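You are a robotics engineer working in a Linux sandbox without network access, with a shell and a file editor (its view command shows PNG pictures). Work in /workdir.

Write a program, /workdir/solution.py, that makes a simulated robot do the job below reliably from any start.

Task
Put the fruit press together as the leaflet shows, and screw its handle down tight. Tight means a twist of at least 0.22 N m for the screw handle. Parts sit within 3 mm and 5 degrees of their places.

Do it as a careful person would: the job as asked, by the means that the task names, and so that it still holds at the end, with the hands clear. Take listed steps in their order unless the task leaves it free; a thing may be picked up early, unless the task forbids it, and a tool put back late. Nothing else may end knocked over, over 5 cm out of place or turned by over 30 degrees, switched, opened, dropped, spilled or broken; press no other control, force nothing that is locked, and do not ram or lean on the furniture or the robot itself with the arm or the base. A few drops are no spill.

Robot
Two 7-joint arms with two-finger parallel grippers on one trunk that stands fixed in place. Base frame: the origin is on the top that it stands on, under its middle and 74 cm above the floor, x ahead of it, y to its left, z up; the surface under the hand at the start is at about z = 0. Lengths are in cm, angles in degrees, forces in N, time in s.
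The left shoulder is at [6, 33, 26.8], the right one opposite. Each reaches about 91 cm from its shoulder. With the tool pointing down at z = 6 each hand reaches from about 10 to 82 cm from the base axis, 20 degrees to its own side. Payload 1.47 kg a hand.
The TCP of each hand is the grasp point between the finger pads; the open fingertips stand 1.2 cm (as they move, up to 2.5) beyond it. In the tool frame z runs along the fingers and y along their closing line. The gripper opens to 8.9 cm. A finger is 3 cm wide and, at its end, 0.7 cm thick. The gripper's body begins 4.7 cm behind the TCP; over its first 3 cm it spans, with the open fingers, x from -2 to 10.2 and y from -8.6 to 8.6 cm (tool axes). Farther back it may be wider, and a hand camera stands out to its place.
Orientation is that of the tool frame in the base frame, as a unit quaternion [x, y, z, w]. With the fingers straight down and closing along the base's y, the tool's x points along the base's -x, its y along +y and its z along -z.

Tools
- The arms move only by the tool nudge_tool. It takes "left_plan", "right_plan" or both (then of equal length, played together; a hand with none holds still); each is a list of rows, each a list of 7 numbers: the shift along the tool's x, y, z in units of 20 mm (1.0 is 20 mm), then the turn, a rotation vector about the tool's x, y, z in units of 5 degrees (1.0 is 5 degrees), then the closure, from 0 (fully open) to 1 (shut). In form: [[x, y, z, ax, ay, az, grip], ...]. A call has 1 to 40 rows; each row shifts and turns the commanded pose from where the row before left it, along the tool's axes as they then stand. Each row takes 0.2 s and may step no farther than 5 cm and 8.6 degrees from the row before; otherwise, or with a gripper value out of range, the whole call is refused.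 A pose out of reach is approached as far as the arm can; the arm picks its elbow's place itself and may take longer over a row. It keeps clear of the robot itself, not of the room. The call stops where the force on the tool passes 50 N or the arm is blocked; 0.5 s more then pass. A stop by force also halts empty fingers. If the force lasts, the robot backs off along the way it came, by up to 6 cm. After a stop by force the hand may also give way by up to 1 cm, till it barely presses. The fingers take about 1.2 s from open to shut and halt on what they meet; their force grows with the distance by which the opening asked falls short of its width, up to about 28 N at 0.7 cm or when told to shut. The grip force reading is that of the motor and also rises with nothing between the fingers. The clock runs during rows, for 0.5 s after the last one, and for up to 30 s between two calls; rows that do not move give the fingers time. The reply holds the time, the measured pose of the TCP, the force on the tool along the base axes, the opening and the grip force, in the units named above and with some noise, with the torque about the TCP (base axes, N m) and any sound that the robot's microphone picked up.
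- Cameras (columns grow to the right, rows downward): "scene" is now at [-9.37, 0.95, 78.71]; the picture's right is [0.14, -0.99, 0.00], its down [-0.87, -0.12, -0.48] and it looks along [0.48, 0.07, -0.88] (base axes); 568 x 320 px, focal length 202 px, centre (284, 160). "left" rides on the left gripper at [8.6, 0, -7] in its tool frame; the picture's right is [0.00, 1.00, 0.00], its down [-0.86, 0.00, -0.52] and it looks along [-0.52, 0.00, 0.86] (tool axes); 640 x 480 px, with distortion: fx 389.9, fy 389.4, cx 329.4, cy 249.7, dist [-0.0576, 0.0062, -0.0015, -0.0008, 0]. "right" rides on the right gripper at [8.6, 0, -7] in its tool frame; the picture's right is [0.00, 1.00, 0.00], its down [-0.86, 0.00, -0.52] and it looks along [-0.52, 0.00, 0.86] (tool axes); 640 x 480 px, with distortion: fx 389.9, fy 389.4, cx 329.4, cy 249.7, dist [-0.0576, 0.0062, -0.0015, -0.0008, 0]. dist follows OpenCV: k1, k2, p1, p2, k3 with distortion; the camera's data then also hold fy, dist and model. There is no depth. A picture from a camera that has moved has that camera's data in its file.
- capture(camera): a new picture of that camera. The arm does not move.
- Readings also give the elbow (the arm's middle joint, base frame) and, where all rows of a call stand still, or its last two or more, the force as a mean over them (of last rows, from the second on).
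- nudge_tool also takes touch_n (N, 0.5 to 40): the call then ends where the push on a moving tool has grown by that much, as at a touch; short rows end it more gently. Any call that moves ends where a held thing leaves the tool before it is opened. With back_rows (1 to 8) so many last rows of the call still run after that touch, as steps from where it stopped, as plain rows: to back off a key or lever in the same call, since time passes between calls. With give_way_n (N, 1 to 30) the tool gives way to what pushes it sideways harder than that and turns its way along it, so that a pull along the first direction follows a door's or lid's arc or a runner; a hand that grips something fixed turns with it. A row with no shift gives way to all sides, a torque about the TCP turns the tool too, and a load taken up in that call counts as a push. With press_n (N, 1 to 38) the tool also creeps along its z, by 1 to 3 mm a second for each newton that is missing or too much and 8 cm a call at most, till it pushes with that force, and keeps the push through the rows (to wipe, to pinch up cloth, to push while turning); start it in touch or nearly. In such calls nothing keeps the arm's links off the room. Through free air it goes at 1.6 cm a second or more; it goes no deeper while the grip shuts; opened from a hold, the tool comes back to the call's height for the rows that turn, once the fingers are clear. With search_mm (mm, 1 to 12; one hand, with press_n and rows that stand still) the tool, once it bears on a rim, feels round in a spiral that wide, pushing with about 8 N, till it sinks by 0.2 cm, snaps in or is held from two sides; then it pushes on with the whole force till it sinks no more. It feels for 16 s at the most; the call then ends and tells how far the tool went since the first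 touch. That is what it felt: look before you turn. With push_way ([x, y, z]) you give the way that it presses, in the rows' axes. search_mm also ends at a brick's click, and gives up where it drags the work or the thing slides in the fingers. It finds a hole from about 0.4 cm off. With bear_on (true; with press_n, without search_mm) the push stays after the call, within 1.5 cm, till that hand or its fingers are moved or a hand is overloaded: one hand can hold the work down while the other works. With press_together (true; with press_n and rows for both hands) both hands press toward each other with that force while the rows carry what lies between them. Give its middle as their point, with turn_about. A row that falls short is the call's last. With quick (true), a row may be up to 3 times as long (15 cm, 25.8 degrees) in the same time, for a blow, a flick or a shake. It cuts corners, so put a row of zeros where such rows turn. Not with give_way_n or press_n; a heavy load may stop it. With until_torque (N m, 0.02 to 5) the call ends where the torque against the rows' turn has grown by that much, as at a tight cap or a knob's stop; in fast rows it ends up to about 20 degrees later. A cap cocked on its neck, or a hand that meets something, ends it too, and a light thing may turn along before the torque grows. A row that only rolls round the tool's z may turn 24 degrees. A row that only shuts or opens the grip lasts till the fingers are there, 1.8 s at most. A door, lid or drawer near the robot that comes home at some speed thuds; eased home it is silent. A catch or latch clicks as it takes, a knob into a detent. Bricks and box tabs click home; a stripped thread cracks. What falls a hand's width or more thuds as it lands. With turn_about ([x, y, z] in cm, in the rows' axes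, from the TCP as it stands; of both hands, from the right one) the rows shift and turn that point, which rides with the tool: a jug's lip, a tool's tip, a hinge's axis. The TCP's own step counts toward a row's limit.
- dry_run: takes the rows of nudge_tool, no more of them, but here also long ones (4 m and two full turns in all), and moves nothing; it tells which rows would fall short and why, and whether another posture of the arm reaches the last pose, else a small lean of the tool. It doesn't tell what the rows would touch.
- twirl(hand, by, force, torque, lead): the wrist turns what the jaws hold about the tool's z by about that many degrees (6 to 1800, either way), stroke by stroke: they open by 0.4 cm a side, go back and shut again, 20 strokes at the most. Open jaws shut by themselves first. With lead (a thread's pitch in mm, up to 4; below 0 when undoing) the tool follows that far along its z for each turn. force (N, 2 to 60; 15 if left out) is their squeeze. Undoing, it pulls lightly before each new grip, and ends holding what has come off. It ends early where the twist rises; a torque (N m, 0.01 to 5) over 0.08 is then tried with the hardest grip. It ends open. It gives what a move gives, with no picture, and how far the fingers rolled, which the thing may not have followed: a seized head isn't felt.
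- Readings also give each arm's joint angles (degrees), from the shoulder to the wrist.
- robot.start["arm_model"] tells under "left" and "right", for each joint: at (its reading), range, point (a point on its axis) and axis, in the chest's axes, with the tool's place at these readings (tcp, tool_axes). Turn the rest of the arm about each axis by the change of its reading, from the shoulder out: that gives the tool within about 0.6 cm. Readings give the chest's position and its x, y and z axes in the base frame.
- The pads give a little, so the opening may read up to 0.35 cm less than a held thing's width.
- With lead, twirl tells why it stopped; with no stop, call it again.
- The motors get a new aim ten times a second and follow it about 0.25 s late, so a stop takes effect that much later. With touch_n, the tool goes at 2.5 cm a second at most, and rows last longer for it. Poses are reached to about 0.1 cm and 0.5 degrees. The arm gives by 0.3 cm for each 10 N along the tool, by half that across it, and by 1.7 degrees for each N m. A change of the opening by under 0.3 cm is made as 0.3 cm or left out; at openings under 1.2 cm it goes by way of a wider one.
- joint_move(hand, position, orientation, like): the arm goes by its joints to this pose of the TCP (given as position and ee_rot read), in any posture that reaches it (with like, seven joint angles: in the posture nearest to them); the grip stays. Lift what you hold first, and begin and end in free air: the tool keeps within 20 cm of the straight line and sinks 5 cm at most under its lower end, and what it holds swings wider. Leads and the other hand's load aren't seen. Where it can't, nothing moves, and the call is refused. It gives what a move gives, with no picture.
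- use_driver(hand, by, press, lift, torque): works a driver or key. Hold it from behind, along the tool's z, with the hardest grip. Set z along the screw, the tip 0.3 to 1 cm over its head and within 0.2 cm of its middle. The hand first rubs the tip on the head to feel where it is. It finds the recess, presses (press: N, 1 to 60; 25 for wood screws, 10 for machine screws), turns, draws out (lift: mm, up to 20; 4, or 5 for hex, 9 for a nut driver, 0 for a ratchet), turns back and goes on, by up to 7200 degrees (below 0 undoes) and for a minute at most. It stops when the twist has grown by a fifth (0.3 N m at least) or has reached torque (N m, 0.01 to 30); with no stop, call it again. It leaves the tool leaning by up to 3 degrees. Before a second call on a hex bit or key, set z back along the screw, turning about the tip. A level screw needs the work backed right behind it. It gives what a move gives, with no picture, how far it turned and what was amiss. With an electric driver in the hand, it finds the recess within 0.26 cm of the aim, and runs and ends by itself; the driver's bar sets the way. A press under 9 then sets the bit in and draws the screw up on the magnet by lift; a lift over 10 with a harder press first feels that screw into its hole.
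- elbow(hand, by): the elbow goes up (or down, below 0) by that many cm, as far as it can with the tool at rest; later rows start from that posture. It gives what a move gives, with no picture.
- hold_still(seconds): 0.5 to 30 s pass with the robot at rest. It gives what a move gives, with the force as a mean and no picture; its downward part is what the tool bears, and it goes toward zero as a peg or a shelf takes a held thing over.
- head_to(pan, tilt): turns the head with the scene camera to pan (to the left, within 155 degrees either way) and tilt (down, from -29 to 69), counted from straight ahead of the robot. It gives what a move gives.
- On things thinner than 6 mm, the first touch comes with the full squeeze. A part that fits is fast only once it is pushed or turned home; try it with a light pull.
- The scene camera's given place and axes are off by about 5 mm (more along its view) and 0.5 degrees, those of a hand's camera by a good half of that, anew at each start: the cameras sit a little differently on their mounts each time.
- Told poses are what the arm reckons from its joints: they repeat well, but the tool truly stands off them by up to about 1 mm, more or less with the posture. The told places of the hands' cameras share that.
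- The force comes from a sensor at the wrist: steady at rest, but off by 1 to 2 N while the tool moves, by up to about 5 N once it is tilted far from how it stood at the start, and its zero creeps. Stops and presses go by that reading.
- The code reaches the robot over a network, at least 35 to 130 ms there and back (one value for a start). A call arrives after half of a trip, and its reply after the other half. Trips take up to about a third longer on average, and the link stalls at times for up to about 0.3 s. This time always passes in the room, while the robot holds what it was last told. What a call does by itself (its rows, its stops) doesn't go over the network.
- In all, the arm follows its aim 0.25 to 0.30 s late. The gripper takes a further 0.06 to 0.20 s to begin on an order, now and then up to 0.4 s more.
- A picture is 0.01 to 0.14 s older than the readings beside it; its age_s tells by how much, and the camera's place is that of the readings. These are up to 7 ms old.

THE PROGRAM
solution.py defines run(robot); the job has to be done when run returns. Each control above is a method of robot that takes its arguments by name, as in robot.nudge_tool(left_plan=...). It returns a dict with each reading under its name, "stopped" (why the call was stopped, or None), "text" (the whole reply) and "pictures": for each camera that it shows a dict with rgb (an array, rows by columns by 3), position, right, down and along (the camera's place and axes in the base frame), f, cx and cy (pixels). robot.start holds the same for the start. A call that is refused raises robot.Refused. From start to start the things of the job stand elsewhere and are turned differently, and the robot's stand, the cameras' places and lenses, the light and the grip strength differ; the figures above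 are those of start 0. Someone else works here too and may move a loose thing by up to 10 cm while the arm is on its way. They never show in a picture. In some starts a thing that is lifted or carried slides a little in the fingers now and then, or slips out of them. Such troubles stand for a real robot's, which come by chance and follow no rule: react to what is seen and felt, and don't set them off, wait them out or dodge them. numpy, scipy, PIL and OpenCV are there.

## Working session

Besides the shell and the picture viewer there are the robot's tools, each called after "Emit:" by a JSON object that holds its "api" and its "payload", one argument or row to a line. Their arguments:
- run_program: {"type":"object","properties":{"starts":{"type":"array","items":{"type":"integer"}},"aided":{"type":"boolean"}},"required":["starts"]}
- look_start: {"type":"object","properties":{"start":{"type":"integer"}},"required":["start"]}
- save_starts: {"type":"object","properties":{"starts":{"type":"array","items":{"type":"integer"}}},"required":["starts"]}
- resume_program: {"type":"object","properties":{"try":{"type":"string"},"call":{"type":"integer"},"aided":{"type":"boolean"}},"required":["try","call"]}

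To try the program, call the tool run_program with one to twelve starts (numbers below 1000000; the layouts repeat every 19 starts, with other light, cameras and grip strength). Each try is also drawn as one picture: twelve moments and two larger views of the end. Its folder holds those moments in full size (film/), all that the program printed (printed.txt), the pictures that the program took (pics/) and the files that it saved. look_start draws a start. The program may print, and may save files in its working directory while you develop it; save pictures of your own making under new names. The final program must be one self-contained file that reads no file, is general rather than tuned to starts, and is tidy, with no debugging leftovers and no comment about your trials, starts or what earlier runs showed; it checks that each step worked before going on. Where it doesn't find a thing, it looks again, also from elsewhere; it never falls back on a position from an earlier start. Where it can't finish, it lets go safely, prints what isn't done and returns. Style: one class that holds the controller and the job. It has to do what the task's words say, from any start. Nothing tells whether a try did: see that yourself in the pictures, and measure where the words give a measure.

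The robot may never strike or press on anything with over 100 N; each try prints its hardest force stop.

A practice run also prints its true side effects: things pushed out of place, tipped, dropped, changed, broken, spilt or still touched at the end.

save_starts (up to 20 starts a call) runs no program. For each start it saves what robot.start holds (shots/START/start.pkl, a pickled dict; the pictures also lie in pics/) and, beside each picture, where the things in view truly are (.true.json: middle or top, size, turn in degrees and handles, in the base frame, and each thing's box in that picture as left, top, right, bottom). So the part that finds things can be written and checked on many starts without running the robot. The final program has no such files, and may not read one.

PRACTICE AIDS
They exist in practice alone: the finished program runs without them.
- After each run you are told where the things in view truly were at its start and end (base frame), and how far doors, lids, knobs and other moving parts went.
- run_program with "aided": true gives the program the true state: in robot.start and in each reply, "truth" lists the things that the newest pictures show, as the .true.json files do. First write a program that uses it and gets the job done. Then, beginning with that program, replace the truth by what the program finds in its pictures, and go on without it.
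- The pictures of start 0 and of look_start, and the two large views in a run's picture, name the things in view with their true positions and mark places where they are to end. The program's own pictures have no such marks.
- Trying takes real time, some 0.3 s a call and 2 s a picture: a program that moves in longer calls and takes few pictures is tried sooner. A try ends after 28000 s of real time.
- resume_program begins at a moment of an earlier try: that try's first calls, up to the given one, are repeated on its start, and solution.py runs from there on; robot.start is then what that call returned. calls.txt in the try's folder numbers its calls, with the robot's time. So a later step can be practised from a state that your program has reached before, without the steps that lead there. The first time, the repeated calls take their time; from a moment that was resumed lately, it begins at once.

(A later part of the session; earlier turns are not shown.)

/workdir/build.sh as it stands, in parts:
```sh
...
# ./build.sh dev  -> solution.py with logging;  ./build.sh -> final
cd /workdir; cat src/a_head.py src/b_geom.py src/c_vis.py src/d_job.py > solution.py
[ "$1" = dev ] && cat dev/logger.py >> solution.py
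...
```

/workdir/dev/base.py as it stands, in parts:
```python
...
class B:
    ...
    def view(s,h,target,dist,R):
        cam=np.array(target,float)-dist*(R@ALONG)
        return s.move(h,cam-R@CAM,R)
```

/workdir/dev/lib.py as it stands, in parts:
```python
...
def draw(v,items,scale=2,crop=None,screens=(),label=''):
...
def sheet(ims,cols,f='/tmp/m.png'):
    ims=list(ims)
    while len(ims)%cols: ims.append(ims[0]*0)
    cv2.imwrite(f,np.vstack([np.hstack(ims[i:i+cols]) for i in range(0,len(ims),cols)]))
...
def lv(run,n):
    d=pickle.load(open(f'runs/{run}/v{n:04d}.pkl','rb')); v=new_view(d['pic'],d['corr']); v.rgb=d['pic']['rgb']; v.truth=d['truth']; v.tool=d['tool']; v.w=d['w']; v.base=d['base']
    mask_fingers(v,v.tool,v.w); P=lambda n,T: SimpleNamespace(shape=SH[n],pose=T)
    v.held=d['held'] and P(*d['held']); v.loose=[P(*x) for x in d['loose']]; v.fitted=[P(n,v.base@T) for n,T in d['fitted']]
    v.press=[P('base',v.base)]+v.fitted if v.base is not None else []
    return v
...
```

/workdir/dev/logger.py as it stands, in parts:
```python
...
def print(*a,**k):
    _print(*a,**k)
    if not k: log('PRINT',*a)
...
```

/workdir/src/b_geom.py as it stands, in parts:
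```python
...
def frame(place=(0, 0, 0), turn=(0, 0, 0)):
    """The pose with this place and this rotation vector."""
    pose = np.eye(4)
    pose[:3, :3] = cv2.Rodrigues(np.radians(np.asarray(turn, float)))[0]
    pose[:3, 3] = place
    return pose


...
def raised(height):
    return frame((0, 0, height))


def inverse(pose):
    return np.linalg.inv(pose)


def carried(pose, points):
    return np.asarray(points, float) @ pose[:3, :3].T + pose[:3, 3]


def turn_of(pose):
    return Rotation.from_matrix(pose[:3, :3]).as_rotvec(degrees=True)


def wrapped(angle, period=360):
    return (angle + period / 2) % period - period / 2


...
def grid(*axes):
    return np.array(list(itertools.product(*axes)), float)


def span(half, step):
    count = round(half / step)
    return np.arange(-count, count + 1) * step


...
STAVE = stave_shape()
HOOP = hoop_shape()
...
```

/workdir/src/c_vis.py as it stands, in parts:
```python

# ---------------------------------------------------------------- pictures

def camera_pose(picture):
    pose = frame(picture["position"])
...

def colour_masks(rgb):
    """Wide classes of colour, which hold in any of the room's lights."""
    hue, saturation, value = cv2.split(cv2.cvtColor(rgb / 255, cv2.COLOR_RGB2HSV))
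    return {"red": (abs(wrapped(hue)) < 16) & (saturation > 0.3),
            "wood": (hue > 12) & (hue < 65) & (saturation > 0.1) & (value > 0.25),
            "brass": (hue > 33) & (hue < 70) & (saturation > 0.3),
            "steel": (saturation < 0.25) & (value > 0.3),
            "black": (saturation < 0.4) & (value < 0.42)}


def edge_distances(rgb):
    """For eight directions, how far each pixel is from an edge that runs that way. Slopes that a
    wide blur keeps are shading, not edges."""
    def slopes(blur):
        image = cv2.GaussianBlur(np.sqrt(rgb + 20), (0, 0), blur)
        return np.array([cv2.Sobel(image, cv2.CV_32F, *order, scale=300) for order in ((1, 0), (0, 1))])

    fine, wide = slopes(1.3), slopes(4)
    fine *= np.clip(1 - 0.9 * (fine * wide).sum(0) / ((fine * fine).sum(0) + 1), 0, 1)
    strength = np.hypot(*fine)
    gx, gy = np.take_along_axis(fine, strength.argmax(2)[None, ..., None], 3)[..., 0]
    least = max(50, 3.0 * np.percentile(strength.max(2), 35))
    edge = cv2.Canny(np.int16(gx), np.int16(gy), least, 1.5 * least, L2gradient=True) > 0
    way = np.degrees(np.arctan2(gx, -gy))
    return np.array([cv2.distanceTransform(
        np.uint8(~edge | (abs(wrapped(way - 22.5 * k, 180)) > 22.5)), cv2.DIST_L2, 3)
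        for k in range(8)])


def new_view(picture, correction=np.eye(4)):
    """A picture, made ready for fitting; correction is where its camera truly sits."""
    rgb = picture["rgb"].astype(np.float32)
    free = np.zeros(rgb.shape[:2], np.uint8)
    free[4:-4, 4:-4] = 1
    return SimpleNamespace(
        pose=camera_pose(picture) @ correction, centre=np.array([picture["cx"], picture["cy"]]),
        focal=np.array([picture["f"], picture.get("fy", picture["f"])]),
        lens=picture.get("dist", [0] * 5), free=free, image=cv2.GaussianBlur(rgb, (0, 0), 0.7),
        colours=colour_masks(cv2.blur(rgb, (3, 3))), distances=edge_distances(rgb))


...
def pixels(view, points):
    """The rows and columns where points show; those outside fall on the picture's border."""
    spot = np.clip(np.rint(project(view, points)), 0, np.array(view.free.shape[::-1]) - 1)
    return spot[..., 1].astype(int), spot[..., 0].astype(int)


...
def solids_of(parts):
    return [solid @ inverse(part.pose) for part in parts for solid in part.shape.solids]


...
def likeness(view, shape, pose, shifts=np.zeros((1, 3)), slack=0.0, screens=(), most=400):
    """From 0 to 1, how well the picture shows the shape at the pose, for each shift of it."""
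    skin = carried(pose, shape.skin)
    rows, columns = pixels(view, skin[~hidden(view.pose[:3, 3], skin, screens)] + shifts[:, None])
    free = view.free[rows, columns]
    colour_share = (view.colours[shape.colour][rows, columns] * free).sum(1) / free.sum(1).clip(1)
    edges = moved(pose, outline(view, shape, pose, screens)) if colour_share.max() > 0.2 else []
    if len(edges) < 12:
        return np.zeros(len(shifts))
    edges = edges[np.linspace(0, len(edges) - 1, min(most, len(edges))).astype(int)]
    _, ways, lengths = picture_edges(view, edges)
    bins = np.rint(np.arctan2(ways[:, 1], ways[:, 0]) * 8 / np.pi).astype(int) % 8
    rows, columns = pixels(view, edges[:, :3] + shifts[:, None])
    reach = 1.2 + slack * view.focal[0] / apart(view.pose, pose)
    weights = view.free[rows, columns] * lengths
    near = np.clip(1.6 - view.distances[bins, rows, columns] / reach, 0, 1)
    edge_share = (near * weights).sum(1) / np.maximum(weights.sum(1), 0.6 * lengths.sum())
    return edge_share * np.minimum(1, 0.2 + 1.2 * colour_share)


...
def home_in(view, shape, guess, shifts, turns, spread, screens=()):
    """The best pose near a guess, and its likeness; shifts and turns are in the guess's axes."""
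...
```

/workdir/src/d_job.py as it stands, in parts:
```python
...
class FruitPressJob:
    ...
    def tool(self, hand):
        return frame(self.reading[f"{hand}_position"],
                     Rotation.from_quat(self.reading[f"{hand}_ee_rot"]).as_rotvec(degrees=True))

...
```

```bash
cd /workdir && cat src/d_job.py
```

```text
# ---------------------------------------------------------------- the job

class FruitPressJob:
    """Controls the two arms and builds the press. A step that fails raises RuntimeError."""

    def __init__(self, robot):
        self.robot = robot
        self.reading = robot.start
        self.aim = {hand: self.tool(hand) for hand in SIDES}
        self.trust = {hand: 10 for hand in SIDES}
        self.closure = {hand: 0.0 for hand in SIDES}
        self.mount = {hand: inverse(self.tool(hand)) @ camera_pose(robot.start["pictures"][hand])
                      for hand in SIDES}
        self.correction = {hand: np.eye(4) for hand in SIDES}
        self.base = {}      # the base's pose, as each arm reckons it
        self.loose = []     # parts seen lying about: shape and pose
        self.fitted = []    # parts in the press: shape and pose on the base
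        self.held = None    # the part in the fingers: shape and pose in the tool frame

    # ------------------------------------------------------------ moving

    def tool(self, hand):
        return frame(self.reading[f"{hand}_position"],
                     Rotation.from_quat(self.reading[f"{hand}_ee_rot"]).as_rotvec(degrees=True))

    def opening(self, hand):
        return self.reading[f"{hand}_grip_width"]

    @staticmethod
    def bearing(hand, place):
        return np.degrees(np.arctan2(place[1] - 33 * SIDES[hand], place[0] - 6))

    def winding(self, hand, pose):
        """How far the wrist is wound at a pose: its range runs from about 0 to 360."""
        return SIDES[hand] * (heading(pose) - self.bearing(hand, pose[:3, 3])) % 360

    def rows(self, hand, goals, step, turn=8.0):
        """Rows along straight lines through the goals; turns keep within the wrist's range."""
        start, rows = self.aim[hand], []
        wrist = self.reading[f"{hand}_joint angles"][6] + 180
        wound = wrist + wrapped(self.winding(hand, start) - wrist)
        for goal in goals:
            swing = wrapped(heading(goal) - heading(start))
            wound += SIDES[hand] * (swing - wrapped(self.bearing(hand, goal[:3, 3])
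                                                    - self.bearing(hand, start[:3, 3])))
            unwind = 360 * (int(wound < -15) - int(wound > 355))
            swing, wound = swing + SIDES[hand] * unwind, wound + unwind
            shift = goal[:3, 3] - start[:3, 3]
            upright = frame(turn=turn_of(start))
            lean = turn_of(inverse(upright) @ yawed(-swing) @ goal)
            count = 1 + int(max(np.linalg.norm(shift) / step, (abs(swing) + np.linalg.norm(lean)) / turn))
            poses = [frame(start[:3, 3] + shift * t) @ yawed(swing * t) @ upright @ frame(turn=lean * t)
                     for t in np.linspace(0, 1, count + 1)]
            for change in (inverse(a) @ b for a, b in zip(poses, poses[1:])):
                rows.append(np.r_[change[:3, 3] / 2, turn_of(change) / 5, self.closure[hand]].tolist())
            start = goal
        return rows

    def play(self, hand, rows, **options):
        """Runs the rows; tells whether they ran to their end."""
        for first in range(0, len(rows), 40):
            self.reading = self.robot.nudge_tool(**{f"{hand}_plan": rows[first:first + 40]}, **options)
            if self.reading["stopped"]:
                break
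        return not self.reading["stopped"]

    def take_up_aim(self, hand):
        self.aim[hand], self.trust[hand] = self.tool(hand), 1

    def move(self, hand, *goals, step=4.0, **options):
        """Moves through the goals; tells whether it got to the last. The arm stops a little off
        its aim each time, so the aim is reckoned from the rows and only drawn toward the readings."""
        whole = self.play(hand, self.rows(hand, goals, step), **options)
        error = inverse(goals[-1]) @ self.tool(hand)
        arrived = whole and np.linalg.norm(error[:3, 3]) < 0.5 and np.linalg.norm(turn_of(error)) < 2
        if arrived:
            self.trust[hand] = min(self.trust[hand] + 1, 10)
            self.aim[hand] = goals[-1] @ frame(error[:3, 3] / self.trust[hand],
                                               turn_of(error) / self.trust[hand])
        else:
            self.take_up_aim(hand)
        self.check_hold(hand)
        return arrived

    def press(self, hand, force, rows=3, **options):
        self.play(hand, [[0] * 6 + [self.closure[hand]]] * rows, press_n=force, **options)
        self.take_up_aim(hand)
        self.check_hold(hand)

    def set_jaws(self, hand, opening):
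        self.closure[hand] = float(np.clip(1 - opening / 8.92, 0, 1))
        self.play(hand, [[0] * 6 + [self.closure[hand]]])

    def check_hold(self, hand):
        if self.held and self.opening(hand) < self.held.shape.width - 0.5:
            raise RuntimeError(f"the {self.held.shape.name} slipped out of the fingers")

    def aloft(self, pose):
        """The pose, raised till the hand and its load would pass over the press."""
        points = gripper_points(3)
        if self.held:
            points = np.vstack([points, carried(self.held.pose, self.held.shape.edges[:, :3])])
        return raised(max(0, ALOFT - carried(pose, points)[:, 2].min())) @ pose

    def route(self, hand, goal):
        start = self.aim[hand]
        if np.hypot(*(goal - start)[:2, 3]) < 1.5 and np.linalg.norm(turn_of(inverse(start) @ goal)) < 12:
            return [goal]
        return [self.aloft(start), self.aloft(goal), goal]

    def reachable(self, hand, goal, *further):
        rows = self.rows(hand, self.route(hand, goal) + list(further), 12, 40)
        return "every row is in reach" in self.robot.dry_run(**{f"{hand}_plan": rows})["text"]

    def travel(self, hand, goal):
        if not self.move(hand, *self.route(hand, goal)):
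            raise RuntimeError(f"the {hand} arm was held up on its way")

    def park(self, hand):
        """Takes the hand out of the other one's way, on its own side."""
        side = SIDES[hand]
        y = side * max([34] + [side * base[1, 3] + 32 for base in self.base.values()])
        self.closure[hand] = 0.0
        for wound in (60, 120, 180):
            goal = frame((32, y, 30)) @ yawed(self.bearing(hand, (32, y)) + side * wound) @ DOWN
            if self.reachable(hand, goal):
                return self.travel(hand, goal)
        raise RuntimeError(f"the {hand} arm can't get out of the way")

    # ------------------------------------------------------------ seeing

    def look(self, hand):
        time.sleep(0.25)
        picture = self.robot.capture(camera=hand)["pictures"][hand]
        view = new_view(picture, self.correction[hand])
        view.tool = camera_pose(picture) @ inverse(self.mount[hand])
        mask_fingers(view, view.tool, self.opening(hand))
        return view

    def look_at(self, hand, target, wound=45, lean=24, spot=(0, -3, 34)):
        """A view with the target at this spot of the camera's frame; None if out of reach."""
        self.closure[hand] = 0.0
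        for more_wound, less_lean in itertools.product((0, 45, -35, 90, 135), (0, 25)):
            yaw = self.bearing(hand, target) + SIDES[hand] * (wound + more_wound)
            turned = yawed(yaw) @ pitched(lean - less_lean) @ DOWN
            goal = self.aloft(frame(target - carried(turned @ self.mount[hand], spot)) @ turned)
            if self.reachable(hand, goal):
                self.travel(hand, goal)
                return self.look(hand)
        return None

    def press_parts(self, hand):
        return [SimpleNamespace(shape=BASE, pose=self.base[hand])] + [
            SimpleNamespace(shape=part.shape, pose=self.base[hand] @ part.pose) for part in self.fitted]

    def solids(self, hand, but=None):
        return solids_of(self.press_parts(hand) + [part for part in self.loose if part is not but])

    def red_patch(self):
        """Where the largest red thing stands in the head camera's picture, if there is one."""
        view = new_view(self.robot.capture(camera="scene")["pictures"]["scene"])
        places = grid(np.arange(10, 56), np.arange(-40, 41), [4])
        red = view.colours["red"][pixels(view, places)].reshape(46, 81)
        density = cv2.blur(np.float32(red), (13, 13), borderType=cv2.BORDER_CONSTANT)
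        return [places[density.argmax()]] if density.max() > 0.3 else []

    def find_base(self, hand):
        for target in [*self.red_patch(), *grid((30, 45), (5, -20, 30), [4])]:
            view = self.look_at(hand, target)
            for pose in spot_all(view, BASE, target, 18, 1) if view else []:
                return pose
        raise RuntimeError("the base of the press wasn't found")

    def calibrate(self, hand, guess):
        """Finds where the hand's camera truly sits, and the base, from several views of the base."""
        stations = [(50, 20, (10, 0, 30)), (50, 20, (-10, 0, 30)), (130, -10, (0, 0, 28)),
                    (210, 20, (0, -6, 30)), (130, 25, (0, -3, 26)), (20, 0, (0, -3, 28))]
        guess = frame((*guess[:2, 3], 0)) @ yawed(heading(guess))
        views, poses = [], []
        for station in stations:
            view = self.look_at(hand, carried(guess, (0, 0, 4.5)), *station)
            if view is None:
                continue
            score, pose = home_in(view, BASE, guess, grid(span(1.8, 0.2), span(1.8, 0.2), span(0.8, 0.8)),
                                  [yawed(angle) for angle in (-3, 0, 3)], [1, 1, 1, 1, 1, 5])
            if score > SEEN:
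                views.append(view)
                poses.append(pose)
            for chosen in itertools.combinations(range(len(views)), 4):
                base, correction, misfit = fit_camera([views[i] for i in chosen],
                                                      [poses[i] for i in chosen])
                if misfit < 0.6:
                    self.base[hand], self.correction[hand] = base, correction
                    return
        raise RuntimeError(f"the {hand} camera's views of the base don't agree")

    def note_parts(self, hand, view, shape, around, radius=24):
        """Adds the parts of this shape that the view shows to those that are known."""
        screens = solids_of(self.press_parts(hand))
        for pose in spot_all(view, shape, around, radius, COUNTS[shape.name], screens):
            in_press = np.hypot(*(pose - self.base[hand])[:2, 3]) < 8
            if not in_press and all(apart(pose, part.pose) > 3 for part in self.known(shape)):
                self.loose.append(SimpleNamespace(shape=shape, pose=pose))

    def known(self, shape):
        return [part for part in self.loose if part.shape is shape]

    def search(self, hand, shapes, near=(), views=1):
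        """Looks over the table till a part of each shape is known, in so many views at least."""
        middle = self.base[hand][:3, 3]
        offsets = np.array([(-5, 27), (8, 27), (0, 42), (-12, 15), (12, 10), (-10, 45), (14, 42),
                            (0, 0), (0, -20)]) * (1, SIDES[hand])
        for target in [*near, *(middle + (x, y, 3) for x, y in offsets)]:
            view = self.look_at(hand, target)
            if view is None:
                continue
            views -= 1
            for shape in shapes:
                if shape is STAVE or len(self.known(shape)) < COUNTS[shape.name]:
                    self.note_parts(hand, view, shape, target)
            if views <= 0 and all(self.known(shape) for shape in shapes):
                return

    # ------------------------------------------------------------ taking a part

    def grasps(self, shape):
        """The tool's poses in the part's frame, each with its lean."""
        if shape is HOOP:
            sites = [yawed(45 * k) @ frame((0, 5.87, 0)) @ yawed(flip) for k in range(8) for flip in (0, 180)]
        else:
            sites = [yawed(angle) for angle in range(0, 360, shape.period or 15)]
        for site, lean in itertools.product(sites, (0, -15, -28, 15) if shape in (DISC, PLATE) else [0]):
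            tips = shape.height - shape.depth + 0.8 * abs(np.sin(np.radians(lean)))
            yield site @ raised(tips) @ pitched(lean) @ raised(fingertip(shape.width)) @ DOWN, lean

    def plan_grasp(self, hand, part, failed):
        """The best grasp in reach: clear of other things, upright, and unlike those that failed."""
        points = gripper_points(part.shape.width + 2)
        ground = carried(part.pose, part.shape.edges[:, :3])[:, 2].min() - 0.35
        solids = self.solids(hand, part)
        options = []
        for grasp, lean in self.grasps(part.shape):
            pose = part.pose @ grasp
            wound = self.winding(hand, pose)
            room = min(clearance(carried(pose, points), solids), 1.5)
            dip = max(0, ground + 0.35 - carried(pose, points)[:, 2].min())
            cost = abs(wound - 70) / 60 + abs(lean) / 3 - 2 * room + 40 * (room < 0.3) + 30 * dip
            cost += sum(np.linalg.norm(turn_of(inverse(pose) @ other)) < 40 for other in failed) * 4
            if wound < 335:
                options.append((cost, grasp, pose))
        for _, grasp, pose in sorted(options, key=lambda option: option[0])[:70]:
            if self.reachable(hand, raised(part.shape.depth + HOVER) @ pose, pose):
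                return grasp
        raise RuntimeError(f"the {part.shape.name} is out of reach")

    def approach(self, hand, shape, failed):
        """Brings the open hand over a part that a fresh picture shows there; gives part and grasp."""
        near = []
        for _ in range(8):
            if not self.known(shape):
                self.search(hand, [shape], near)
            if not self.known(shape):
                break
            part = self.known(shape)[0]
            grasp = self.plan_grasp(hand, part, failed)
            self.closure[hand] = 1 - (shape.width + 2) / 8.92
            self.travel(hand, raised(shape.depth + HOVER) @ part.pose @ grasp)
            view = self.look(hand)
            score, pose = refine(view, shape, frame(part.pose[:3, 3]) @ yawed(heading(part.pose)),
                                 self.solids(hand, part))
            if score < SEEN:
                self.loose = [other for other in self.loose if other is not part]
                near = [part.pose[:3, 3]]
                continue
            change = inverse(part.pose) @ pose
            part.pose = pose
            if np.linalg.norm(change[:3, 3]) < 1.2 and tilt(change) < 6:
                return part, grasp
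        raise RuntimeError(f"the {shape.name} wasn't found")

    def pick(self, hand, shape, failed):
        part, grasp = self.approach(hand, shape, failed)
        pose = part.pose @ grasp
        self.move(hand, pose @ raised(-shape.depth - 0.8))
        self.move(hand, pose, step=0.4, touch_n=8)
        if apart(self.tool(hand), pose) < 0.3:
            self.set_jaws(hand, 0)
        if abs(self.opening(hand) - shape.width) > 0.4:
            failed.append(pose)
            raise RuntimeError(f"the fingers missed the {shape.name}")
        self.loose = [other for other in self.loose if other is not part]
        self.held = SimpleNamespace(shape=shape, pose=inverse(grasp))
        self.move(hand, raised(2.5) @ pose, step=1.0)

    # ------------------------------------------------------------ fitting a part

    def see_load(self, hand, view):
        """Measures how the part sits in the fingers, and the base's pose, in one picture."""
        shape = self.held.shape
        screens = solids_of(self.press_parts(hand))
        guess = view.tool @ self.held.pose
        into_part = inverse(frame(turn=turn_of(self.held.pose)))
        shifts = carried(into_part, grid(span(0.8, 0.2), [0], np.arange(-0.4, 1.3, 0.2)))
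        sags = span(12, 4) if shape is HOOP else [0]
        turns = [inverse(self.held.pose) @ raised(1.5) @ frame(turn=(sag, swing, 0)) @ raised(-1.5)
                 @ self.held.pose for sag in sags for swing in span(12, 3)]
        spread = {"stave": [0.3, 0.1, 0.3, 0.5, 3, 0.7]}.get(shape.name, [0.5, 0.5, 0.5, 5, 5, 3])
        score, pose = home_in(view, shape, guess, shifts, turns, spread, screens)
        if score > SEEN - 0.1:
            self.held.pose = inverse(view.tool) @ pose
        screens = solids_of(self.press_parts(hand)[1:] + [SimpleNamespace(shape=shape, pose=pose)])
        base = fit_edges(view, BASE, self.base[hand], [0.1, 0.1, 0.02, 0.03, 0.03, 0.3],
                         self.base[hand], screens)
        return base if likeness(view, BASE, base, screens=screens)[0] > SEEN else self.base[hand]

    def plan_seat(self, hand, seats, entry, wish):
        """The seat in reach that suits the wrist best, and how far above it the hand must stop."""
        shape = self.held.shape
        points = gripper_points(shape.width + 0.8)
        solids = solids_of(self.press_parts(hand))
        options = []
        for seat, angle in itertools.product(seats, range(0, 360, shape.period or 15)):
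            pose = self.base[hand] @ seat @ yawed(angle) @ inverse(self.held.pose)
            gap = entry
            while gap > 0 and clearance(carried(raised(max(gap - 0.3, 0)) @ pose, points), solids) > 0.2:
                gap = max(gap - 0.3, 0)
            wound = self.winding(hand, pose)
            if wound < 335:
                options.append((abs(wound - wish) / 60 + 3 * gap, seat, seat @ yawed(angle), pose, gap))
        for _, seat, turned, pose, gap in sorted(options, key=lambda option: option[0]):
            if self.reachable(hand, raised(entry + 1) @ pose, raised(gap) @ pose):
                return seat, turned, gap
        raise RuntimeError(f"the place of the {shape.name} is out of reach")

    def insert(self, hand, seats, mouth, wish=90):
        """Lowers the held part onto one of the seats, through a mouth at this height."""
        shape = self.held.shape
        entry = mouth - seats[0][2, 3]
        seat, turned, gap = self.plan_seat(hand, seats, entry, wish)

        def over(base, height):
            return raised(height) @ base @ turned @ inverse(self.held.pose)

        def height():
            return (self.tool(hand) @ self.held.pose)[2, 3] - seat[2, 3]

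        for _ in range(4):
            self.travel(hand, over(self.base[hand], entry + 1.2))
            base = self.see_load(hand, self.look(hand))
            self.move(hand, over(base, entry + 0.5), step=1.0)
            self.move(hand, over(base, gap or -0.2), step=0.3, touch_n=4)
            if height() > gap + 0.25:
                self.press(hand, 8)
            if height() > gap + 0.25:
                self.press(hand, 10, search_mm=3)
            if height() < gap + 0.25:
                return seat, turned
            self.move(hand, raised(entry + 1.2 - height()) @ self.aim[hand], step=1.0)
        raise RuntimeError(f"the {shape.name} won't go into its place")

    def let_go(self, hand, rise=4.0):
        width = self.held.shape.width if self.held else self.opening(hand)
        self.held = None
        self.set_jaws(hand, width + 0.8)
        self.move(hand, raised(rise) @ self.aim[hand], step=1.5)

    def is_seated(self, hand, shape, seat):
        """Whether a picture shows the part in its place; None if it doesn't show the part."""
        view = self.look(hand)
        place = self.base[hand] @ seat
        score, pose = home_in(view, shape, place, grid(span(0.2, 0.2), span(0.2, 0.2), np.arange(0, 2, 0.3)),
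                              [np.eye(4)], [0.3, 0.3, 0.5, 3, 3, 3], solids_of(self.press_parts(hand)))
        return apart(pose, place) < 0.3 and tilt(pose) < 4 if score > SEEN - 0.1 else None

    def fit(self, hand, shape, seats, mouth, wish=90):
        """Takes a part and puts it on one of the seats, which it gives back."""
        failed = []
        for _ in range(5):
            try:
                self.pick(hand, shape, failed)
                seat, turned = self.insert(hand, seats, mouth, wish)
                self.let_go(hand)
                self.is_seated(hand, shape, turned)
                self.fitted.append(SimpleNamespace(shape=shape, pose=turned))
                return seat
            except RuntimeError as error:
                trouble = error
                print(f"{error}; trying again")
                self.let_go(hand)
        raise trouble

    # ------------------------------------------------------------ the handle

    def roll(self, hand, angle, **options):
        """Turns the tool about its own axis, clockwise from above."""
        count = int(np.ceil(abs(angle) / 10))
        whole = self.play(hand, [[0, 0, 0, 0, 0, angle / count / 5, self.closure[hand]]] * count, **options)
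        self.take_up_aim(hand)
        return whole

    def grip_handle(self, hand):
        """Sees how the handle stands on the spindle and grips its hub, with the wrist unwound."""
        handle = self.fitted[-1]
        guess = self.base[hand] @ handle.pose
        grasp = next(self.grasps(HANDLE))[0]
        guess = min((guess @ yawed(flip) for flip in (0, 180)),
                    key=lambda pose: abs(self.winding(hand, pose @ grasp) - 70))
        self.closure[hand] = 1 - 5.2 / 8.92
        self.move(hand, raised(3) @ self.aim[hand], raised(3) @ guess @ grasp)
        self.move(hand, guess @ grasp, step=1.0)
        self.set_jaws(hand, 0)

    def screw_down(self, hand):
        handle = self.fitted[-1]
        for _ in range(30):
            self.grip_handle(hand)
            grasp = inverse(self.base[hand] @ handle.pose) @ self.tool(hand)
            free = self.roll(hand, 180, press_n=3, until_torque=0.25)
            now = inverse(self.base[hand]) @ self.tool(hand) @ inverse(grasp)
            handle.pose = raised(now[2, 3]) @ yawed(heading(now))
            if not free:
                break
            self.set_jaws(hand, 5.2)
        for _ in range(14):
            self.roll(hand, 3)
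            if abs(self.reading[f"{hand}_moment"][2]) > 0.33:
                break
        self.let_go(hand)

    # ------------------------------------------------------------ the whole job

    def prepare(self):
        for hand in SIDES:
            self.park(hand)
        self.calibrate("right", self.find_base("right"))
        self.search("right", [HOOP, SPACER, WASHER, HANDLE])
        self.park("right")
        self.calibrate("left", self.base["right"])
        self.search("left", [DISC, PLATE, STAVE], views=2)

    def build(self):
        self.prepare()
        self.fit("left", DISC, [raised(FLOOR)], SPINDLE_TOP)
        pockets = list(POCKETS)
        while pockets:
            filled = self.fit("left", STAVE, pockets, 4.8)
            pockets = [pocket for pocket in pockets if pocket is not filled]
        self.park("left")
        self.fit("right", HOOP, [raised(11.3)], 12.8)
        self.park("right")
        self.fit("left", PLATE, [raised(5.0)], SPINDLE_TOP)
        self.park("left")
        self.fit("right", SPACER, [raised(9.0)], SPINDLE_TOP)
        self.fit("right", SPACER, [raised(11.6)], SPINDLE_TOP)
        self.fit("right", WASHER, [raised(14.2)], SPINDLE_TOP)
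        self.fit("right", HANDLE, [raised(15.8)], SPINDLE_TOP)
        self.screw_down("right")
        self.park("right")

    def run(self):
        try:
            self.build()
            print("The press is put together and its handle is tight.")
        except RuntimeError as error:
            print(f"Not done: {error}.")


def run(robot):
    FruitPressJob(robot).run()
```

```bash
cd /workdir && cat dev/logger.py dev/lib.py dev/lg.sh; ls runs dev
```

```text
# ======== DEV LOGGING (not in the final program)
import pickle, traceback, functools
np.set_printoptions(precision=2, suppress=True, linewidth=250)
_LOG=open('log.txt','w'); _J=[None]; _N=[0]
def log(*a): print(f'[{_N[0]} {_J[0].reading.get("time",0):.0f}]',*a,file=_LOG,flush=True)
def desc(T): return f'{T[:3,3]} h{heading(T):.1f} t{tilt(T):.1f}'
class _Robot:
    def __init__(s,r): s.r=r; s.start=r.start; s.truth=None; s.dry=0
    def __getattr__(s,n):
        f=getattr(s.r,n)
        def g(**k):
            o=f(**k); _N[0]+=1
            if o.get('truth'): s.truth=o['truth']
            if n=='capture': s.pic=o['pictures'][k['camera']]
            elif n=='dry_run':
                if 'every row' not in o['text']: log('    d',o['text'][:200].replace('\n',' '))
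            else:
                h='left' if 'left_plan' in k or k.get('hand')=='left' else 'right'
                ex=[l[:170] for l in o['text'].split('\n') if l and not l.startswith(('time','left_','right_','chest','head','left joints','right joints'))]
                log('   ',h[0],len(k.get(h+'_plan',[])),{a:b for a,b in k.items() if 'plan' not in a} or '',o[h+'_position'],'F',o[h+'_ft_force'],'Mz',o[h+'_moment'][2],'w',o[h+'_grip_width'],'J',[round(j) for j in o[h+'_joint angles']],*ex[:1])
            return o
        return g
def _wrap(name,fn):
    f=getattr(FruitPressJob,name)
    def g(self,*a,**k):
        o=f(self,*a,**k); fn(self,o,*a,**k); return o
    setattr(FruitPressJob,name,g)
def _look(j,v,hand):
    pickle.dump({'pic':j.robot.pic,'truth':j.robot.truth,'tool':v.tool,'w':j.opening(hand),'corr':j.correction[hand],'base':j.base.get(hand),
       'held':j.held and (j.held.shape.name,j.held.pose),'loose':[(p.shape.name,p.pose) for p in j.loose],'fitted':[(p.shape.name,p.pose) for p in j.fitted]},open(f'v{_N[0]:04d}.pkl','wb'))
_wrap('look',_look)
_wrap('calibrate',lambda j,o,h,g: log('CAL',h,desc(j.base[h]),j.correction[h][:3,3],turn_of(j.correction[h])))
_wrap('search',lambda j,o,*a,**k: log('SEARCH',*[f'{p.shape.name[:5]} {desc(p.pose)};' for p in j.loose]))
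_wrap('plan_grasp',lambda j,o,h,p,f: log('GRASP',p.shape.name,desc(p.pose),'wound',round(j.winding(h,p.pose@o)),'lean',round(180-tilt(o))))
_wrap('plan_seat',lambda j,o,h,*a: log('SEAT',j.held.shape.name,desc(o[1]),'gap',round(o[2],2)))
_wrap('is_seated',lambda j,o,h,s,seat: log('SEATED',s.name,o))
_wrap('see_load',lambda j,o,h,v: log('LOAD',j.held.shape.name,'base moved',(inverse(j.base[h])@o)[:3,3],turn_of(inverse(j.base[h])@o)))
_home_in=home_in
def home_in(view,shape,guess,*a,**k):
    s,T=_home_in(view,shape,guess,*a,**k); who=traceback.extract_stack()[-2].name
    if who!='refine': d=inverse(guess)@T; log('  fit',who,shape.name,f'{s:.2f}',d[:3,3],turn_of(d))
    return s,T
_refine=refine
def refine(view,shape,guess,*a,**k):
    s,T=_refine(view,shape,guess,*a,**k); who=traceback.extract_stack()[-2].name
    if who!='spot_all': d=inverse(guess)@T; log('  fit',who,shape.name,f'{s:.2f}',d[:3,3],turn_of(d))
    return s,T
_print=print
def print(*a,**k):
    _print(*a,**k)
    if not k: log('PRINT',*a)
def run(robot):
    _J[0]=j=FruitPressJob(_Robot(robot))
    j.run()
import pickle,glob,os,sys
for f in ('a_head','b_geom','c_vis'): exec(open(f'/workdir/src/{f}.py').read())
np.set_printoptions(precision=3, suppress=True, linewidth=200)
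def tool_of(d):
    p,R=d['pose']; T=frame(p); T[:3,:3]=R; return T
def load(f,corr=np.eye(4),w=None):
    d=pickle.load(open(f+'.pkl','rb')); v=new_view(d['pic'],corr); v.rgb=d['pic']['rgb']; v.truth=d.get('truth')
    v.tool=tool_of(d); v.w=d.get('w',8.88) if w is None else w
    mask_fingers(v,v.tool,v.w); return v
def draw(v,items,scale=2,crop=None,screens=(),label=''):
    im=v.rgb[...,::-1].copy(); b=cv2.morphologyEx(v.free,cv2.MORPH_GRADIENT,np.ones((2,2)))>0; im[b]=(255,0,255)
    im=cv2.resize(im,None,fx=scale,fy=scale,interpolation=cv2.INTER_CUBIC); uv=np.zeros((1,2))
    for sh,T in items:
        uv=(project(v,carried(T,outline(v,sh,T,screens)[:,:3]))+.5)*scale-.5
        for u in uv:
            if np.all(np.abs(u)<1e4): cv2.circle(im,(int(u[0]*16),int(u[1]*16)),18,(0,255,0),-1,cv2.LINE_AA,4)
    if crop:
        c=np.clip(((uv.min(0)+uv.max(0))/2).astype(int),crop,np.array(im.shape[1::-1])-crop); im=im[c[1]-crop:c[1]+crop,c[0]-crop:c[0]+crop].copy()
    cv2.putText(im,label,(4,14),0,0.5,(0,255,255),1)
    return im
def sheet(ims,cols,f='/tmp/m.png'):
    ims=list(ims)
    while len(ims)%cols: ims.append(ims[0]*0)
    cv2.imwrite(f,np.vstack([np.hstack(ims[i:i+cols]) for i in range(0,len(ims),cols)]))
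RUNS=['runs/009_start5']+[f'runs/010_start{i}' for i in (0,7,9,11,18)]
def truth(run,name): return [t for t in pickle.load(open(run+'/start.pkl','rb'))['truth'] if name in t['name']]
def desc(T): return f'{T[:3,3]} h{heading(T):.2f} t{tilt(T):.1f}'
SH={s.name:s for s in (BASE,STAVE,HOOP,HANDLE,DISC,PLATE,SPACER,WASHER)}
def lv(run,n):
    d=pickle.load(open(f'runs/{run}/v{n:04d}.pkl','rb')); v=new_view(d['pic'],d['corr']); v.rgb=d['pic']['rgb']; v.truth=d['truth']; v.tool=d['tool']; v.w=d['w']; v.base=d['base']
    mask_fingers(v,v.tool,v.w); P=lambda n,T: SimpleNamespace(shape=SH[n],pose=T)
    v.held=d['held'] and P(*d['held']); v.loose=[P(*x) for x in d['loose']]; v.fitted=[P(n,v.base@T) for n,T in d['fitted']]
    v.press=[P('base',v.base)]+v.fitted if v.base is not None else []
    return v
def looks(run): return sorted(int(f[-8:-4]) for f in glob.glob(f'runs/{run}/v*.pkl'))
#!/bin/bash
# summary of a log: dev/lg.sh run [from] [to]
grep -v -E "\]     [lrd] |\]    dry|SEARCH|calibrate" runs/$1/log.txt | awk -v a=${2:-0} -v b=${3:-99999} '{n=substr($1,2)+0} n>=a&&n<=b' | grep -v -E "LOAD|SEATED.*True" | sed -E 's/ +/ /g; s/\[ /[/g' | cut -c1-150
dev:
base.py
base2.py
close.pkl
corr.pkl
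e1.py
e2.py
e3.py
e4.py
e5.py
e6.py
kin.py
lg.sh
lib.py
logger.py
mont.py
mot.py
t_cal.py
t_close.py
t_dims.py
t_find.py
t_rack.py
t_x.py
vis.py

runs:
002_start0
003_start0
004_start3
005_start3
006_start3
007_start3
008_start0
008_start11
008_start18
008_start5
008_start7
008_start9
009_start5
010_start0
010_start11
010_start18
010_start7
010_start9
011_start0
```

```bash
cd /workdir && dev/lg.sh 011_start0 | grep -E "see_load|is_seated|PRINT|SEAT " | head -90; ls runs/011_start0 | head -80 | tr '\n' ' '
```

```text
[128 95] SEAT sieve disc [0. 0. 2.6] h-75.0 t0.0 gap 5.3
[130 99] fit see_load sieve disc 0.53 [0.13 -0.25 0.02] [-9.71 -5.98 -0. ]
[137 114] fit see_load sieve disc 0.68 [-0.08 0.07 0.02] [-0.07 0.05 -0. ]
[142 124] fit is_seated sieve disc 0.76 [0.09 -0. 0.03] [0.01 -0.03 0. ]
[150 135] SEAT stave [3.96 -3.96 2.6 ] h45.0 t0.0 gap 0
[152 139] fit see_load stave 0.92 [-0.04 0. -0.06] [-0.24 0.95 -0.01]
[157 146] fit is_seated stave 0.93 [-0.18 -0.05 -0.04] [-0.24 1.74 -0.48]
[165 156] SEAT stave [-3.96 3.96 2.6 ] h45.0 t0.0 gap 0
[167 160] fit see_load stave 0.89 [-0.6 0.02 0.16] [-0.14 2.54 -0.08]
[174 183] fit see_load stave 0.76 [0.77 -0.01 -0.1 ] [-0.14 -3.22 -0.01]
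[179 189] fit is_seated stave 0.92 [-0.31 0. 0.06] [-0.16 1.95 0.47]
[187 199] SEAT stave [5.6 -0. 2.6] h90.0 t0.0 gap 0
[189 203] fit see_load stave 0.76 [-0.57 0.09 0.15] [0.18 2.82 0.03]
[196 225] fit see_load stave 0.89 [0.82 -0.07 0.01] [-0.56 -5.17 0.52]
[201 232] fit is_seated stave 0.94 [-0.1 -0.02 0.19] [-0.18 -0.31 0.02]
[209 242] SEAT stave [-0. -5.6 2.6] h-0.0 t0.0 gap 0
[211 247] fit see_load stave 0.85 [-0.07 0.06 0.01] [0.15 -0.36 -0.04]
[216 254] fit is_seated stave 0.85 [-0.08 -0.02 0.16] [-0.29 0.02 -0.3 ]
[224 264] SEAT stave [-5.6 0. 2.6] h90.0 t0.0 gap 0
[226 269] fit see_load stave 0.88 [-0.56 0.05 0.22] [-0.13 2.97 0.15]
[233 281] fit is_seated stave 0.94 [-0.23 -0.03 0. ] [-0.11 1.94 -0.36]
[241 291] SEAT stave [0. 5.6 2.6] h-0.0 t0.0 gap 0
[243 296] fit see_load stave 0.79 [-0.46 -0.01 0.09] [-0.34 2.29 -0. ]
[250 319] fit see_load stave 0.79 [0.56 -0. 0.03] [0. -3.61 0.01]
[255 326] fit is_seated stave 0.83 [-0.07 -0.11 0.19] [-0.59 -0.24 -1.53]
[263 337] SEAT stave [3.96 3.96 2.6 ] h135.0 t0.0 gap 0
[265 341] fit see_load stave 0.93 [-0.01 0.04 -0.15] [-0.21 1.26 0.01]
[270 348] fit is_seated stave 0.88 [-0.13 -0.03 0.15] [-0.53 -0.33 -0.38]
[278 358] SEAT stave [-3.96 -3.96 2.6 ] h-45.0 t0.0 gap 0
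[280 364] fit see_load stave 0.89 [-0.02 -0. 0.01] [-0.22 0.4 -0.04]
[285 371] fit is_seated stave 0.88 [-0.15 -0.01 0.22] [-0.47 0.2 -0.12]
[295 386] SEAT hoop [0. 0. 11.3] h-0.0 t0.0 gap 0
[297 389] fit see_load hoop 0.75 [0.08 0.03 -0.02] [0.09 0. 0.06]
[303 397] fit is_seated hoop 0.86 [0. 0.03 -0.14] [0.06 0.02 -0.03]
[313 412] SEAT pressing plate [0. 0. 5.] h-75.0 t0.0 gap 2.0
[315 418] fit see_load pressing plate 0.80 [-0.06 -0. 0.02] [-0.03 -0.07 -0. ]
[320 429] fit is_seated pressing plate 0.77 [-0.01 0.07 -0. ] [-0.07 -0.05 0. ]
[330 443] SEAT spacer block [0. 0. 9.] h15.0 t0.0 gap 0
[332 448] fit see_load spacer block 0.89 [0.04 0.03 0.02] [0.38 0.1 -0. ]
[337 458] fit is_seated spacer block 0.93 [0.11 0.01 -0.03] [-0.06 0.1 0. ]
[345 469] SEAT spacer block [0. 0. 11.6] h30.0 t0.0 gap 0
[347 474] fit see_load spacer block 0.79 [0.08 -0.05 -0.01] [0.13 0.15 0. ]
[352 482] fit is_seated spacer block 0.79 [0.11 0.06 0.03] [0.38 0.53 -0. ]
[360 492] SEAT washer [0. 0. 14.2] h30.0 t0.0 gap 0.3
[362 496] fit see_load washer 0.90 [0.09 -0.06 -0.02] [-0.44 0.22 -0. ]
[367 502] fit is_seated washer 0.76 [-0.05 0.04 0.06] [-3.51 0.46 0.02]
[375 512] SEAT handle [0. 0. 15.8] h180.0 t0.0 gap 0
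[377 517] fit see_load handle 0.82 [-0.1 -0.05 0.01] [0.07 -0.07 0.07]
[382 522] fit is_seated handle 0.85 [-0.01 0. 0.03] [-0.06 -0.11 0.26]
[451 702] PRINT The press is put together and its handle is tight.
calls.txt film film.png log.txt pics printed.txt solution.py v0008.pkl v0011.pkl v0014.pkl v0017.pkl v0020.pkl v0023.pkl v0028.pkl v0031.pkl v0034.pkl v0037.pkl v0040.pkl v0043.pkl v0076.pkl v0079.pkl v0123.pkl v0130.pkl v0137.pkl v0142.pkl v0145.pkl v0152.pkl v0157.pkl v0160.pkl v0167.pkl v0174.pkl v0179.pkl v0182.pkl v0189.pkl v0196.pkl v0201.pkl v0204.pkl v0211.pkl v0216.pkl v0219.pkl v0226.pkl v0233.pkl v0236.pkl v0243.pkl v0250.pkl v0255.pkl v0258.pkl v0265.pkl v0270.pkl v0273.pkl v0280.pkl v0285.pkl v0290.pkl v0297.pkl v0303.pkl v0308.pkl v0315.pkl v0320.pkl v0325.pkl v0332.pkl v0337.pkl v0340.pkl v0347.pkl v0352.pkl v0355.pkl v0362.pkl v0367.pkl v0370.pkl v0377.pkl v0382.pkl 
```

```bash
cd /workdir && cat > /tmp/a.py <<'E'
exec(open('dev/lib.py').read())
ims=[]
for n in (152,167,189,243):
    v=lv('011_start0',n)
    ims.append(draw(v,[(STAVE,v.tool@v.held.pose)],scale=1,screens=solids_of(v.press),label=str(n)))
sheet(ims,2)
E
python3 /tmp/a.py
```

```text
(no output)
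```

View /tmp/m.png

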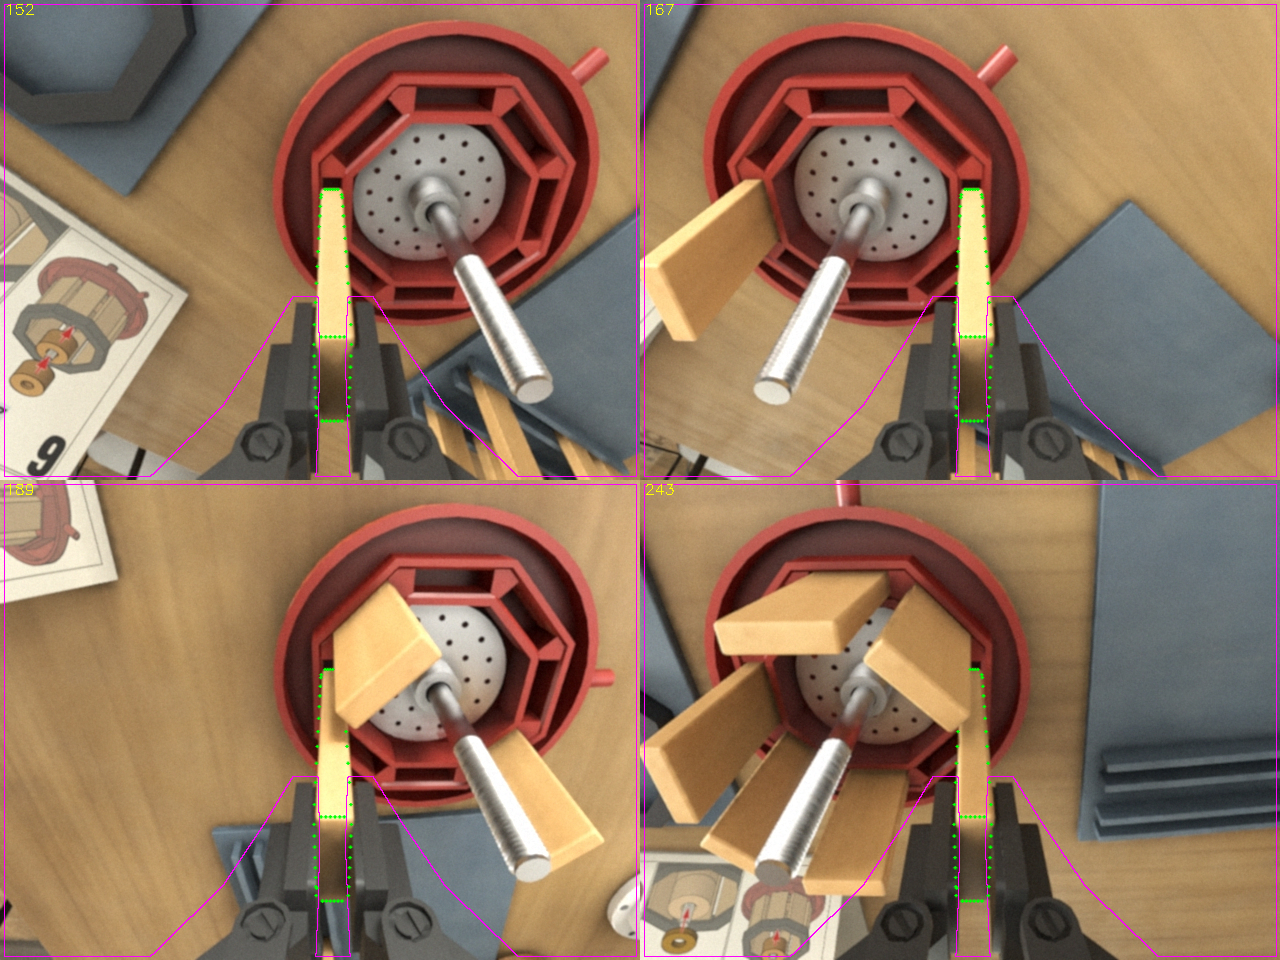

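```bash
cd /workdir && python3 - <<'E'
s=open('src/c_vis.py').read()
s=s.replace('''def colour_masks(rgb):
    """Wide classes of colour, which hold in any of the room's lights."""
    hue, saturation, value = cv2.split(cv2.cvtColor(rgb / 255, cv2.COLOR_RGB2HSV))
    return {"red": (abs(wrapped(hue)) < 16) & (saturation > 0.3),
            "wood": (hue > 12) & (hue < 65) & (saturation > 0.1) & (value > 0.25),
            "brass": (hue > 33) & (hue < 70) & (saturation > 0.3),
            "steel": (saturation < 0.25) & (value > 0.3),
            "black": (saturation < 0.4) & (value < 0.42)}
''','''def distance_to(marked):
    return cv2.distanceTransform(np.uint8(~marked), cv2.DIST_L2, 3)


def colour_distances(rgb):
    """How far each pixel is from each of a few colours, taken widely enough for any light."""
    hue, saturation, value = cv2.split(cv2.cvtColor(rgb / 255, cv2.COLOR_RGB2HSV))
    return {"red": distance_to((abs(wrapped(hue)) < 16) & (saturation > 0.3)),
            "wood": distance_to((hue > 12) & (hue < 65) & (saturation > 0.1) & (value > 0.25)),
            "brass": distance_to((hue > 33) & (hue < 70) & (saturation > 0.3)),
            "steel": distance_to((saturation < 0.25) & (value > 0.3)),
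            "black": distance_to((saturation < 0.4) & (value < 0.42))}
''')
s=s.replace('''    return np.array([cv2.distanceTransform(
        np.uint8(~edge | (abs(wrapped(way - 22.5 * k, 180)) > 22.5)), cv2.DIST_L2, 3)
        for k in range(8)])
''','''    return np.array([distance_to(edge & (abs(wrapped(way - 22.5 * k, 180)) <= 22.5)) for k in range(8)])
''')
s=s.replace("colours=colour_masks(cv2.blur(rgb, (3, 3)))","colours=colour_distances(cv2.blur(rgb, (3, 3)))")
s=s.replace('''    colour_share = (view.colours[shape.colour][rows, columns] * free).sum(1) / free.sum(1).clip(1)
''','''    colour = view.colours[shape.colour]
    colour_share = ((colour[rows, columns] == 0) * free).sum(1) / free.sum(1).clip(1)
''')
s=s.replace('''    near = np.clip(1.6 - view.distances[bins, rows, columns] / reach, 0, 1)
''','''    distances = np.maximum(view.distances[bins, rows, columns], colour[rows, columns] - CD)
    near = np.clip(1.6 - distances / reach, 0, 1)
''')
s=s.replace("# ---------------------------------------------------------------- pictures\n","# ---------------------------------------------------------------- pictures\nCD=2.5\n")
open('src/c_vis.py','w').write(s)
s=open('src/d_job.py').read()
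s=s.replace('''red = view.colours["red"][pixels(view, places)].reshape(46, 81)''','''red = view.colours["red"][pixels(view, places)].reshape(46, 81) == 0''')
open('src/d_job.py','w').write(s)
E
cat > /tmp/a.py <<'E'
exec(open('dev/lib.py').read())
def see(v,shape):
    screens=solids_of(v.press); H=v.held.pose; guess=v.tool@H
    into_part = inverse(frame(turn=turn_of(H)))
    shifts = carried(into_part, grid(span(0.8, 0.2), [0], np.arange(-0.4, 1.3, 0.2)))
    sags = span(12, 4) if shape is HOOP else [0]
    turns = [inverse(H) @ raised(1.5) @ frame(turn=(sag, swing, 0)) @ raised(-1.5) @ H for sag in sags for swing in span(12, 3)]
    spread = {"stave": [0.3, 0.1, 0.3, 0.5, 3, 0.7]}.get(shape.name, [0.5, 0.5, 0.5, 5, 5, 3])
    s,T=home_in(v, shape, guess, shifts, turns, spread, screens)
    d=inverse(guess)@T; return f'{s:.2f} {d[:3,3].round(2)} {turn_of(d).round(1)}'
for n in (130,137,152,167,189,211,226,243,265,280,297,315,332,347,362,377):
    v=lv('011_start0',n); o=[]
    for CD in (100,2.5): o.append(see(v,v.held.shape))
    print(n,v.held.shape.name[:6],*o,sep=' | ')
E
python3 /tmp/a.py
```

```text
130 | sieve  | 0.53 [ 0.13 -0.25  0.02] [-9.7 -6.  -0. ] | 0.36 [ 0.13 -0.25  0.02] [-9.7 -6.  -0. ]
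137 | sieve  | 0.68 [-0.08  0.07  0.02] [-0.1  0.1 -0. ] | 0.41 [-0.08  0.07  0.02] [-0.1  0.  -0. ]
152 | stave | 0.92 [-0.04  0.   -0.06] [-0.2  1.  -0. ] | 0.95 [-0.08  0.    0.1 ] [-0.2 -0.6 -0.1]
167 | stave | 0.89 [-0.6   0.02  0.16] [-0.1  2.5 -0.1] | 0.89 [-0.05  0.02  0.08] [-0.2 -0.9  0.1]
189 | stave | 0.76 [-0.57  0.09  0.15] [0.2 2.8 0. ] | 0.80 [-0.45  0.07 -0.22] [0. 4. 0.]
211 | stave | 0.85 [-0.07  0.06  0.01] [ 0.1 -0.4 -0. ] | 0.85 [-0.07  0.06  0.01] [ 0.1 -0.4 -0. ]
226 | stave | 0.88 [-0.56  0.05  0.22] [-0.1  3.   0.1] | 0.87 [-0.02  0.05  0.12] [-0.1 -0.3  0.2]
243 | stave | 0.79 [-0.46 -0.01  0.09] [-0.3  2.3 -0. ] | 0.78 [ 0.02  0.03 -0.13] [-0.   0.9 -0.1]
265 | stave | 0.93 [-0.01  0.04 -0.15] [-0.2  1.3  0. ] | 0.93 [-0.01  0.04 -0.15] [-0.2  1.3  0. ]
280 | stave | 0.89 [-0.02 -0.    0.01] [-0.2  0.4 -0. ] | 0.89 [-0.02 -0.    0.01] [-0.2  0.4 -0. ]
297 | hoop | 0.75 [ 0.08  0.03 -0.02] [0.1 0.  0.1] | 0.75 [ 0.08  0.03 -0.02] [0.1 0.  0.1]
315 | pressi | 0.80 [-0.06 -0.    0.02] [-0.  -0.1 -0. ] | 0.80 [-0.06 -0.    0.02] [-0.  -0.1 -0. ]
332 | spacer | 0.89 [0.04 0.03 0.02] [ 0.4  0.1 -0. ] | 0.89 [0.04 0.03 0.02] [ 0.4  0.1 -0. ]
347 | spacer | 0.79 [ 0.08 -0.05 -0.01] [0.1 0.1 0. ] | 0.79 [ 0.08 -0.05 -0.01] [0.1 0.1 0. ]
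362 | washer | 0.90 [ 0.09 -0.06 -0.02] [-0.4  0.2 -0. ] | 0.87 [ 0.09 -0.06 -0.02] [-0.4  0.2 -0. ]
377 | handle | 0.82 [-0.1  -0.05  0.01] [ 0.1 -0.1  0.1] | 0.82 [-0.1  -0.05  0.01] [ 0.1 -0.1  0.1]
```

```bash
cd /workdir && cat > /tmp/b.py <<'E'
exec(open('dev/lib.py').read())
ims=[]
for n in (123,130,137,142):
    v=lv('011_start0',n)
    im=v.rgb[...,::-1].copy()
    m=v.colours['steel']==0
    im2=im.copy(); im2[m]=(0.5*im2[m]+(0,127,0)).astype(np.uint8)
    ims+= [im[100:420,130:530],im2[100:420,130:530]]
sheet(ims,4)
E
python3 /tmp/b.py
```

```text
(no output)
```

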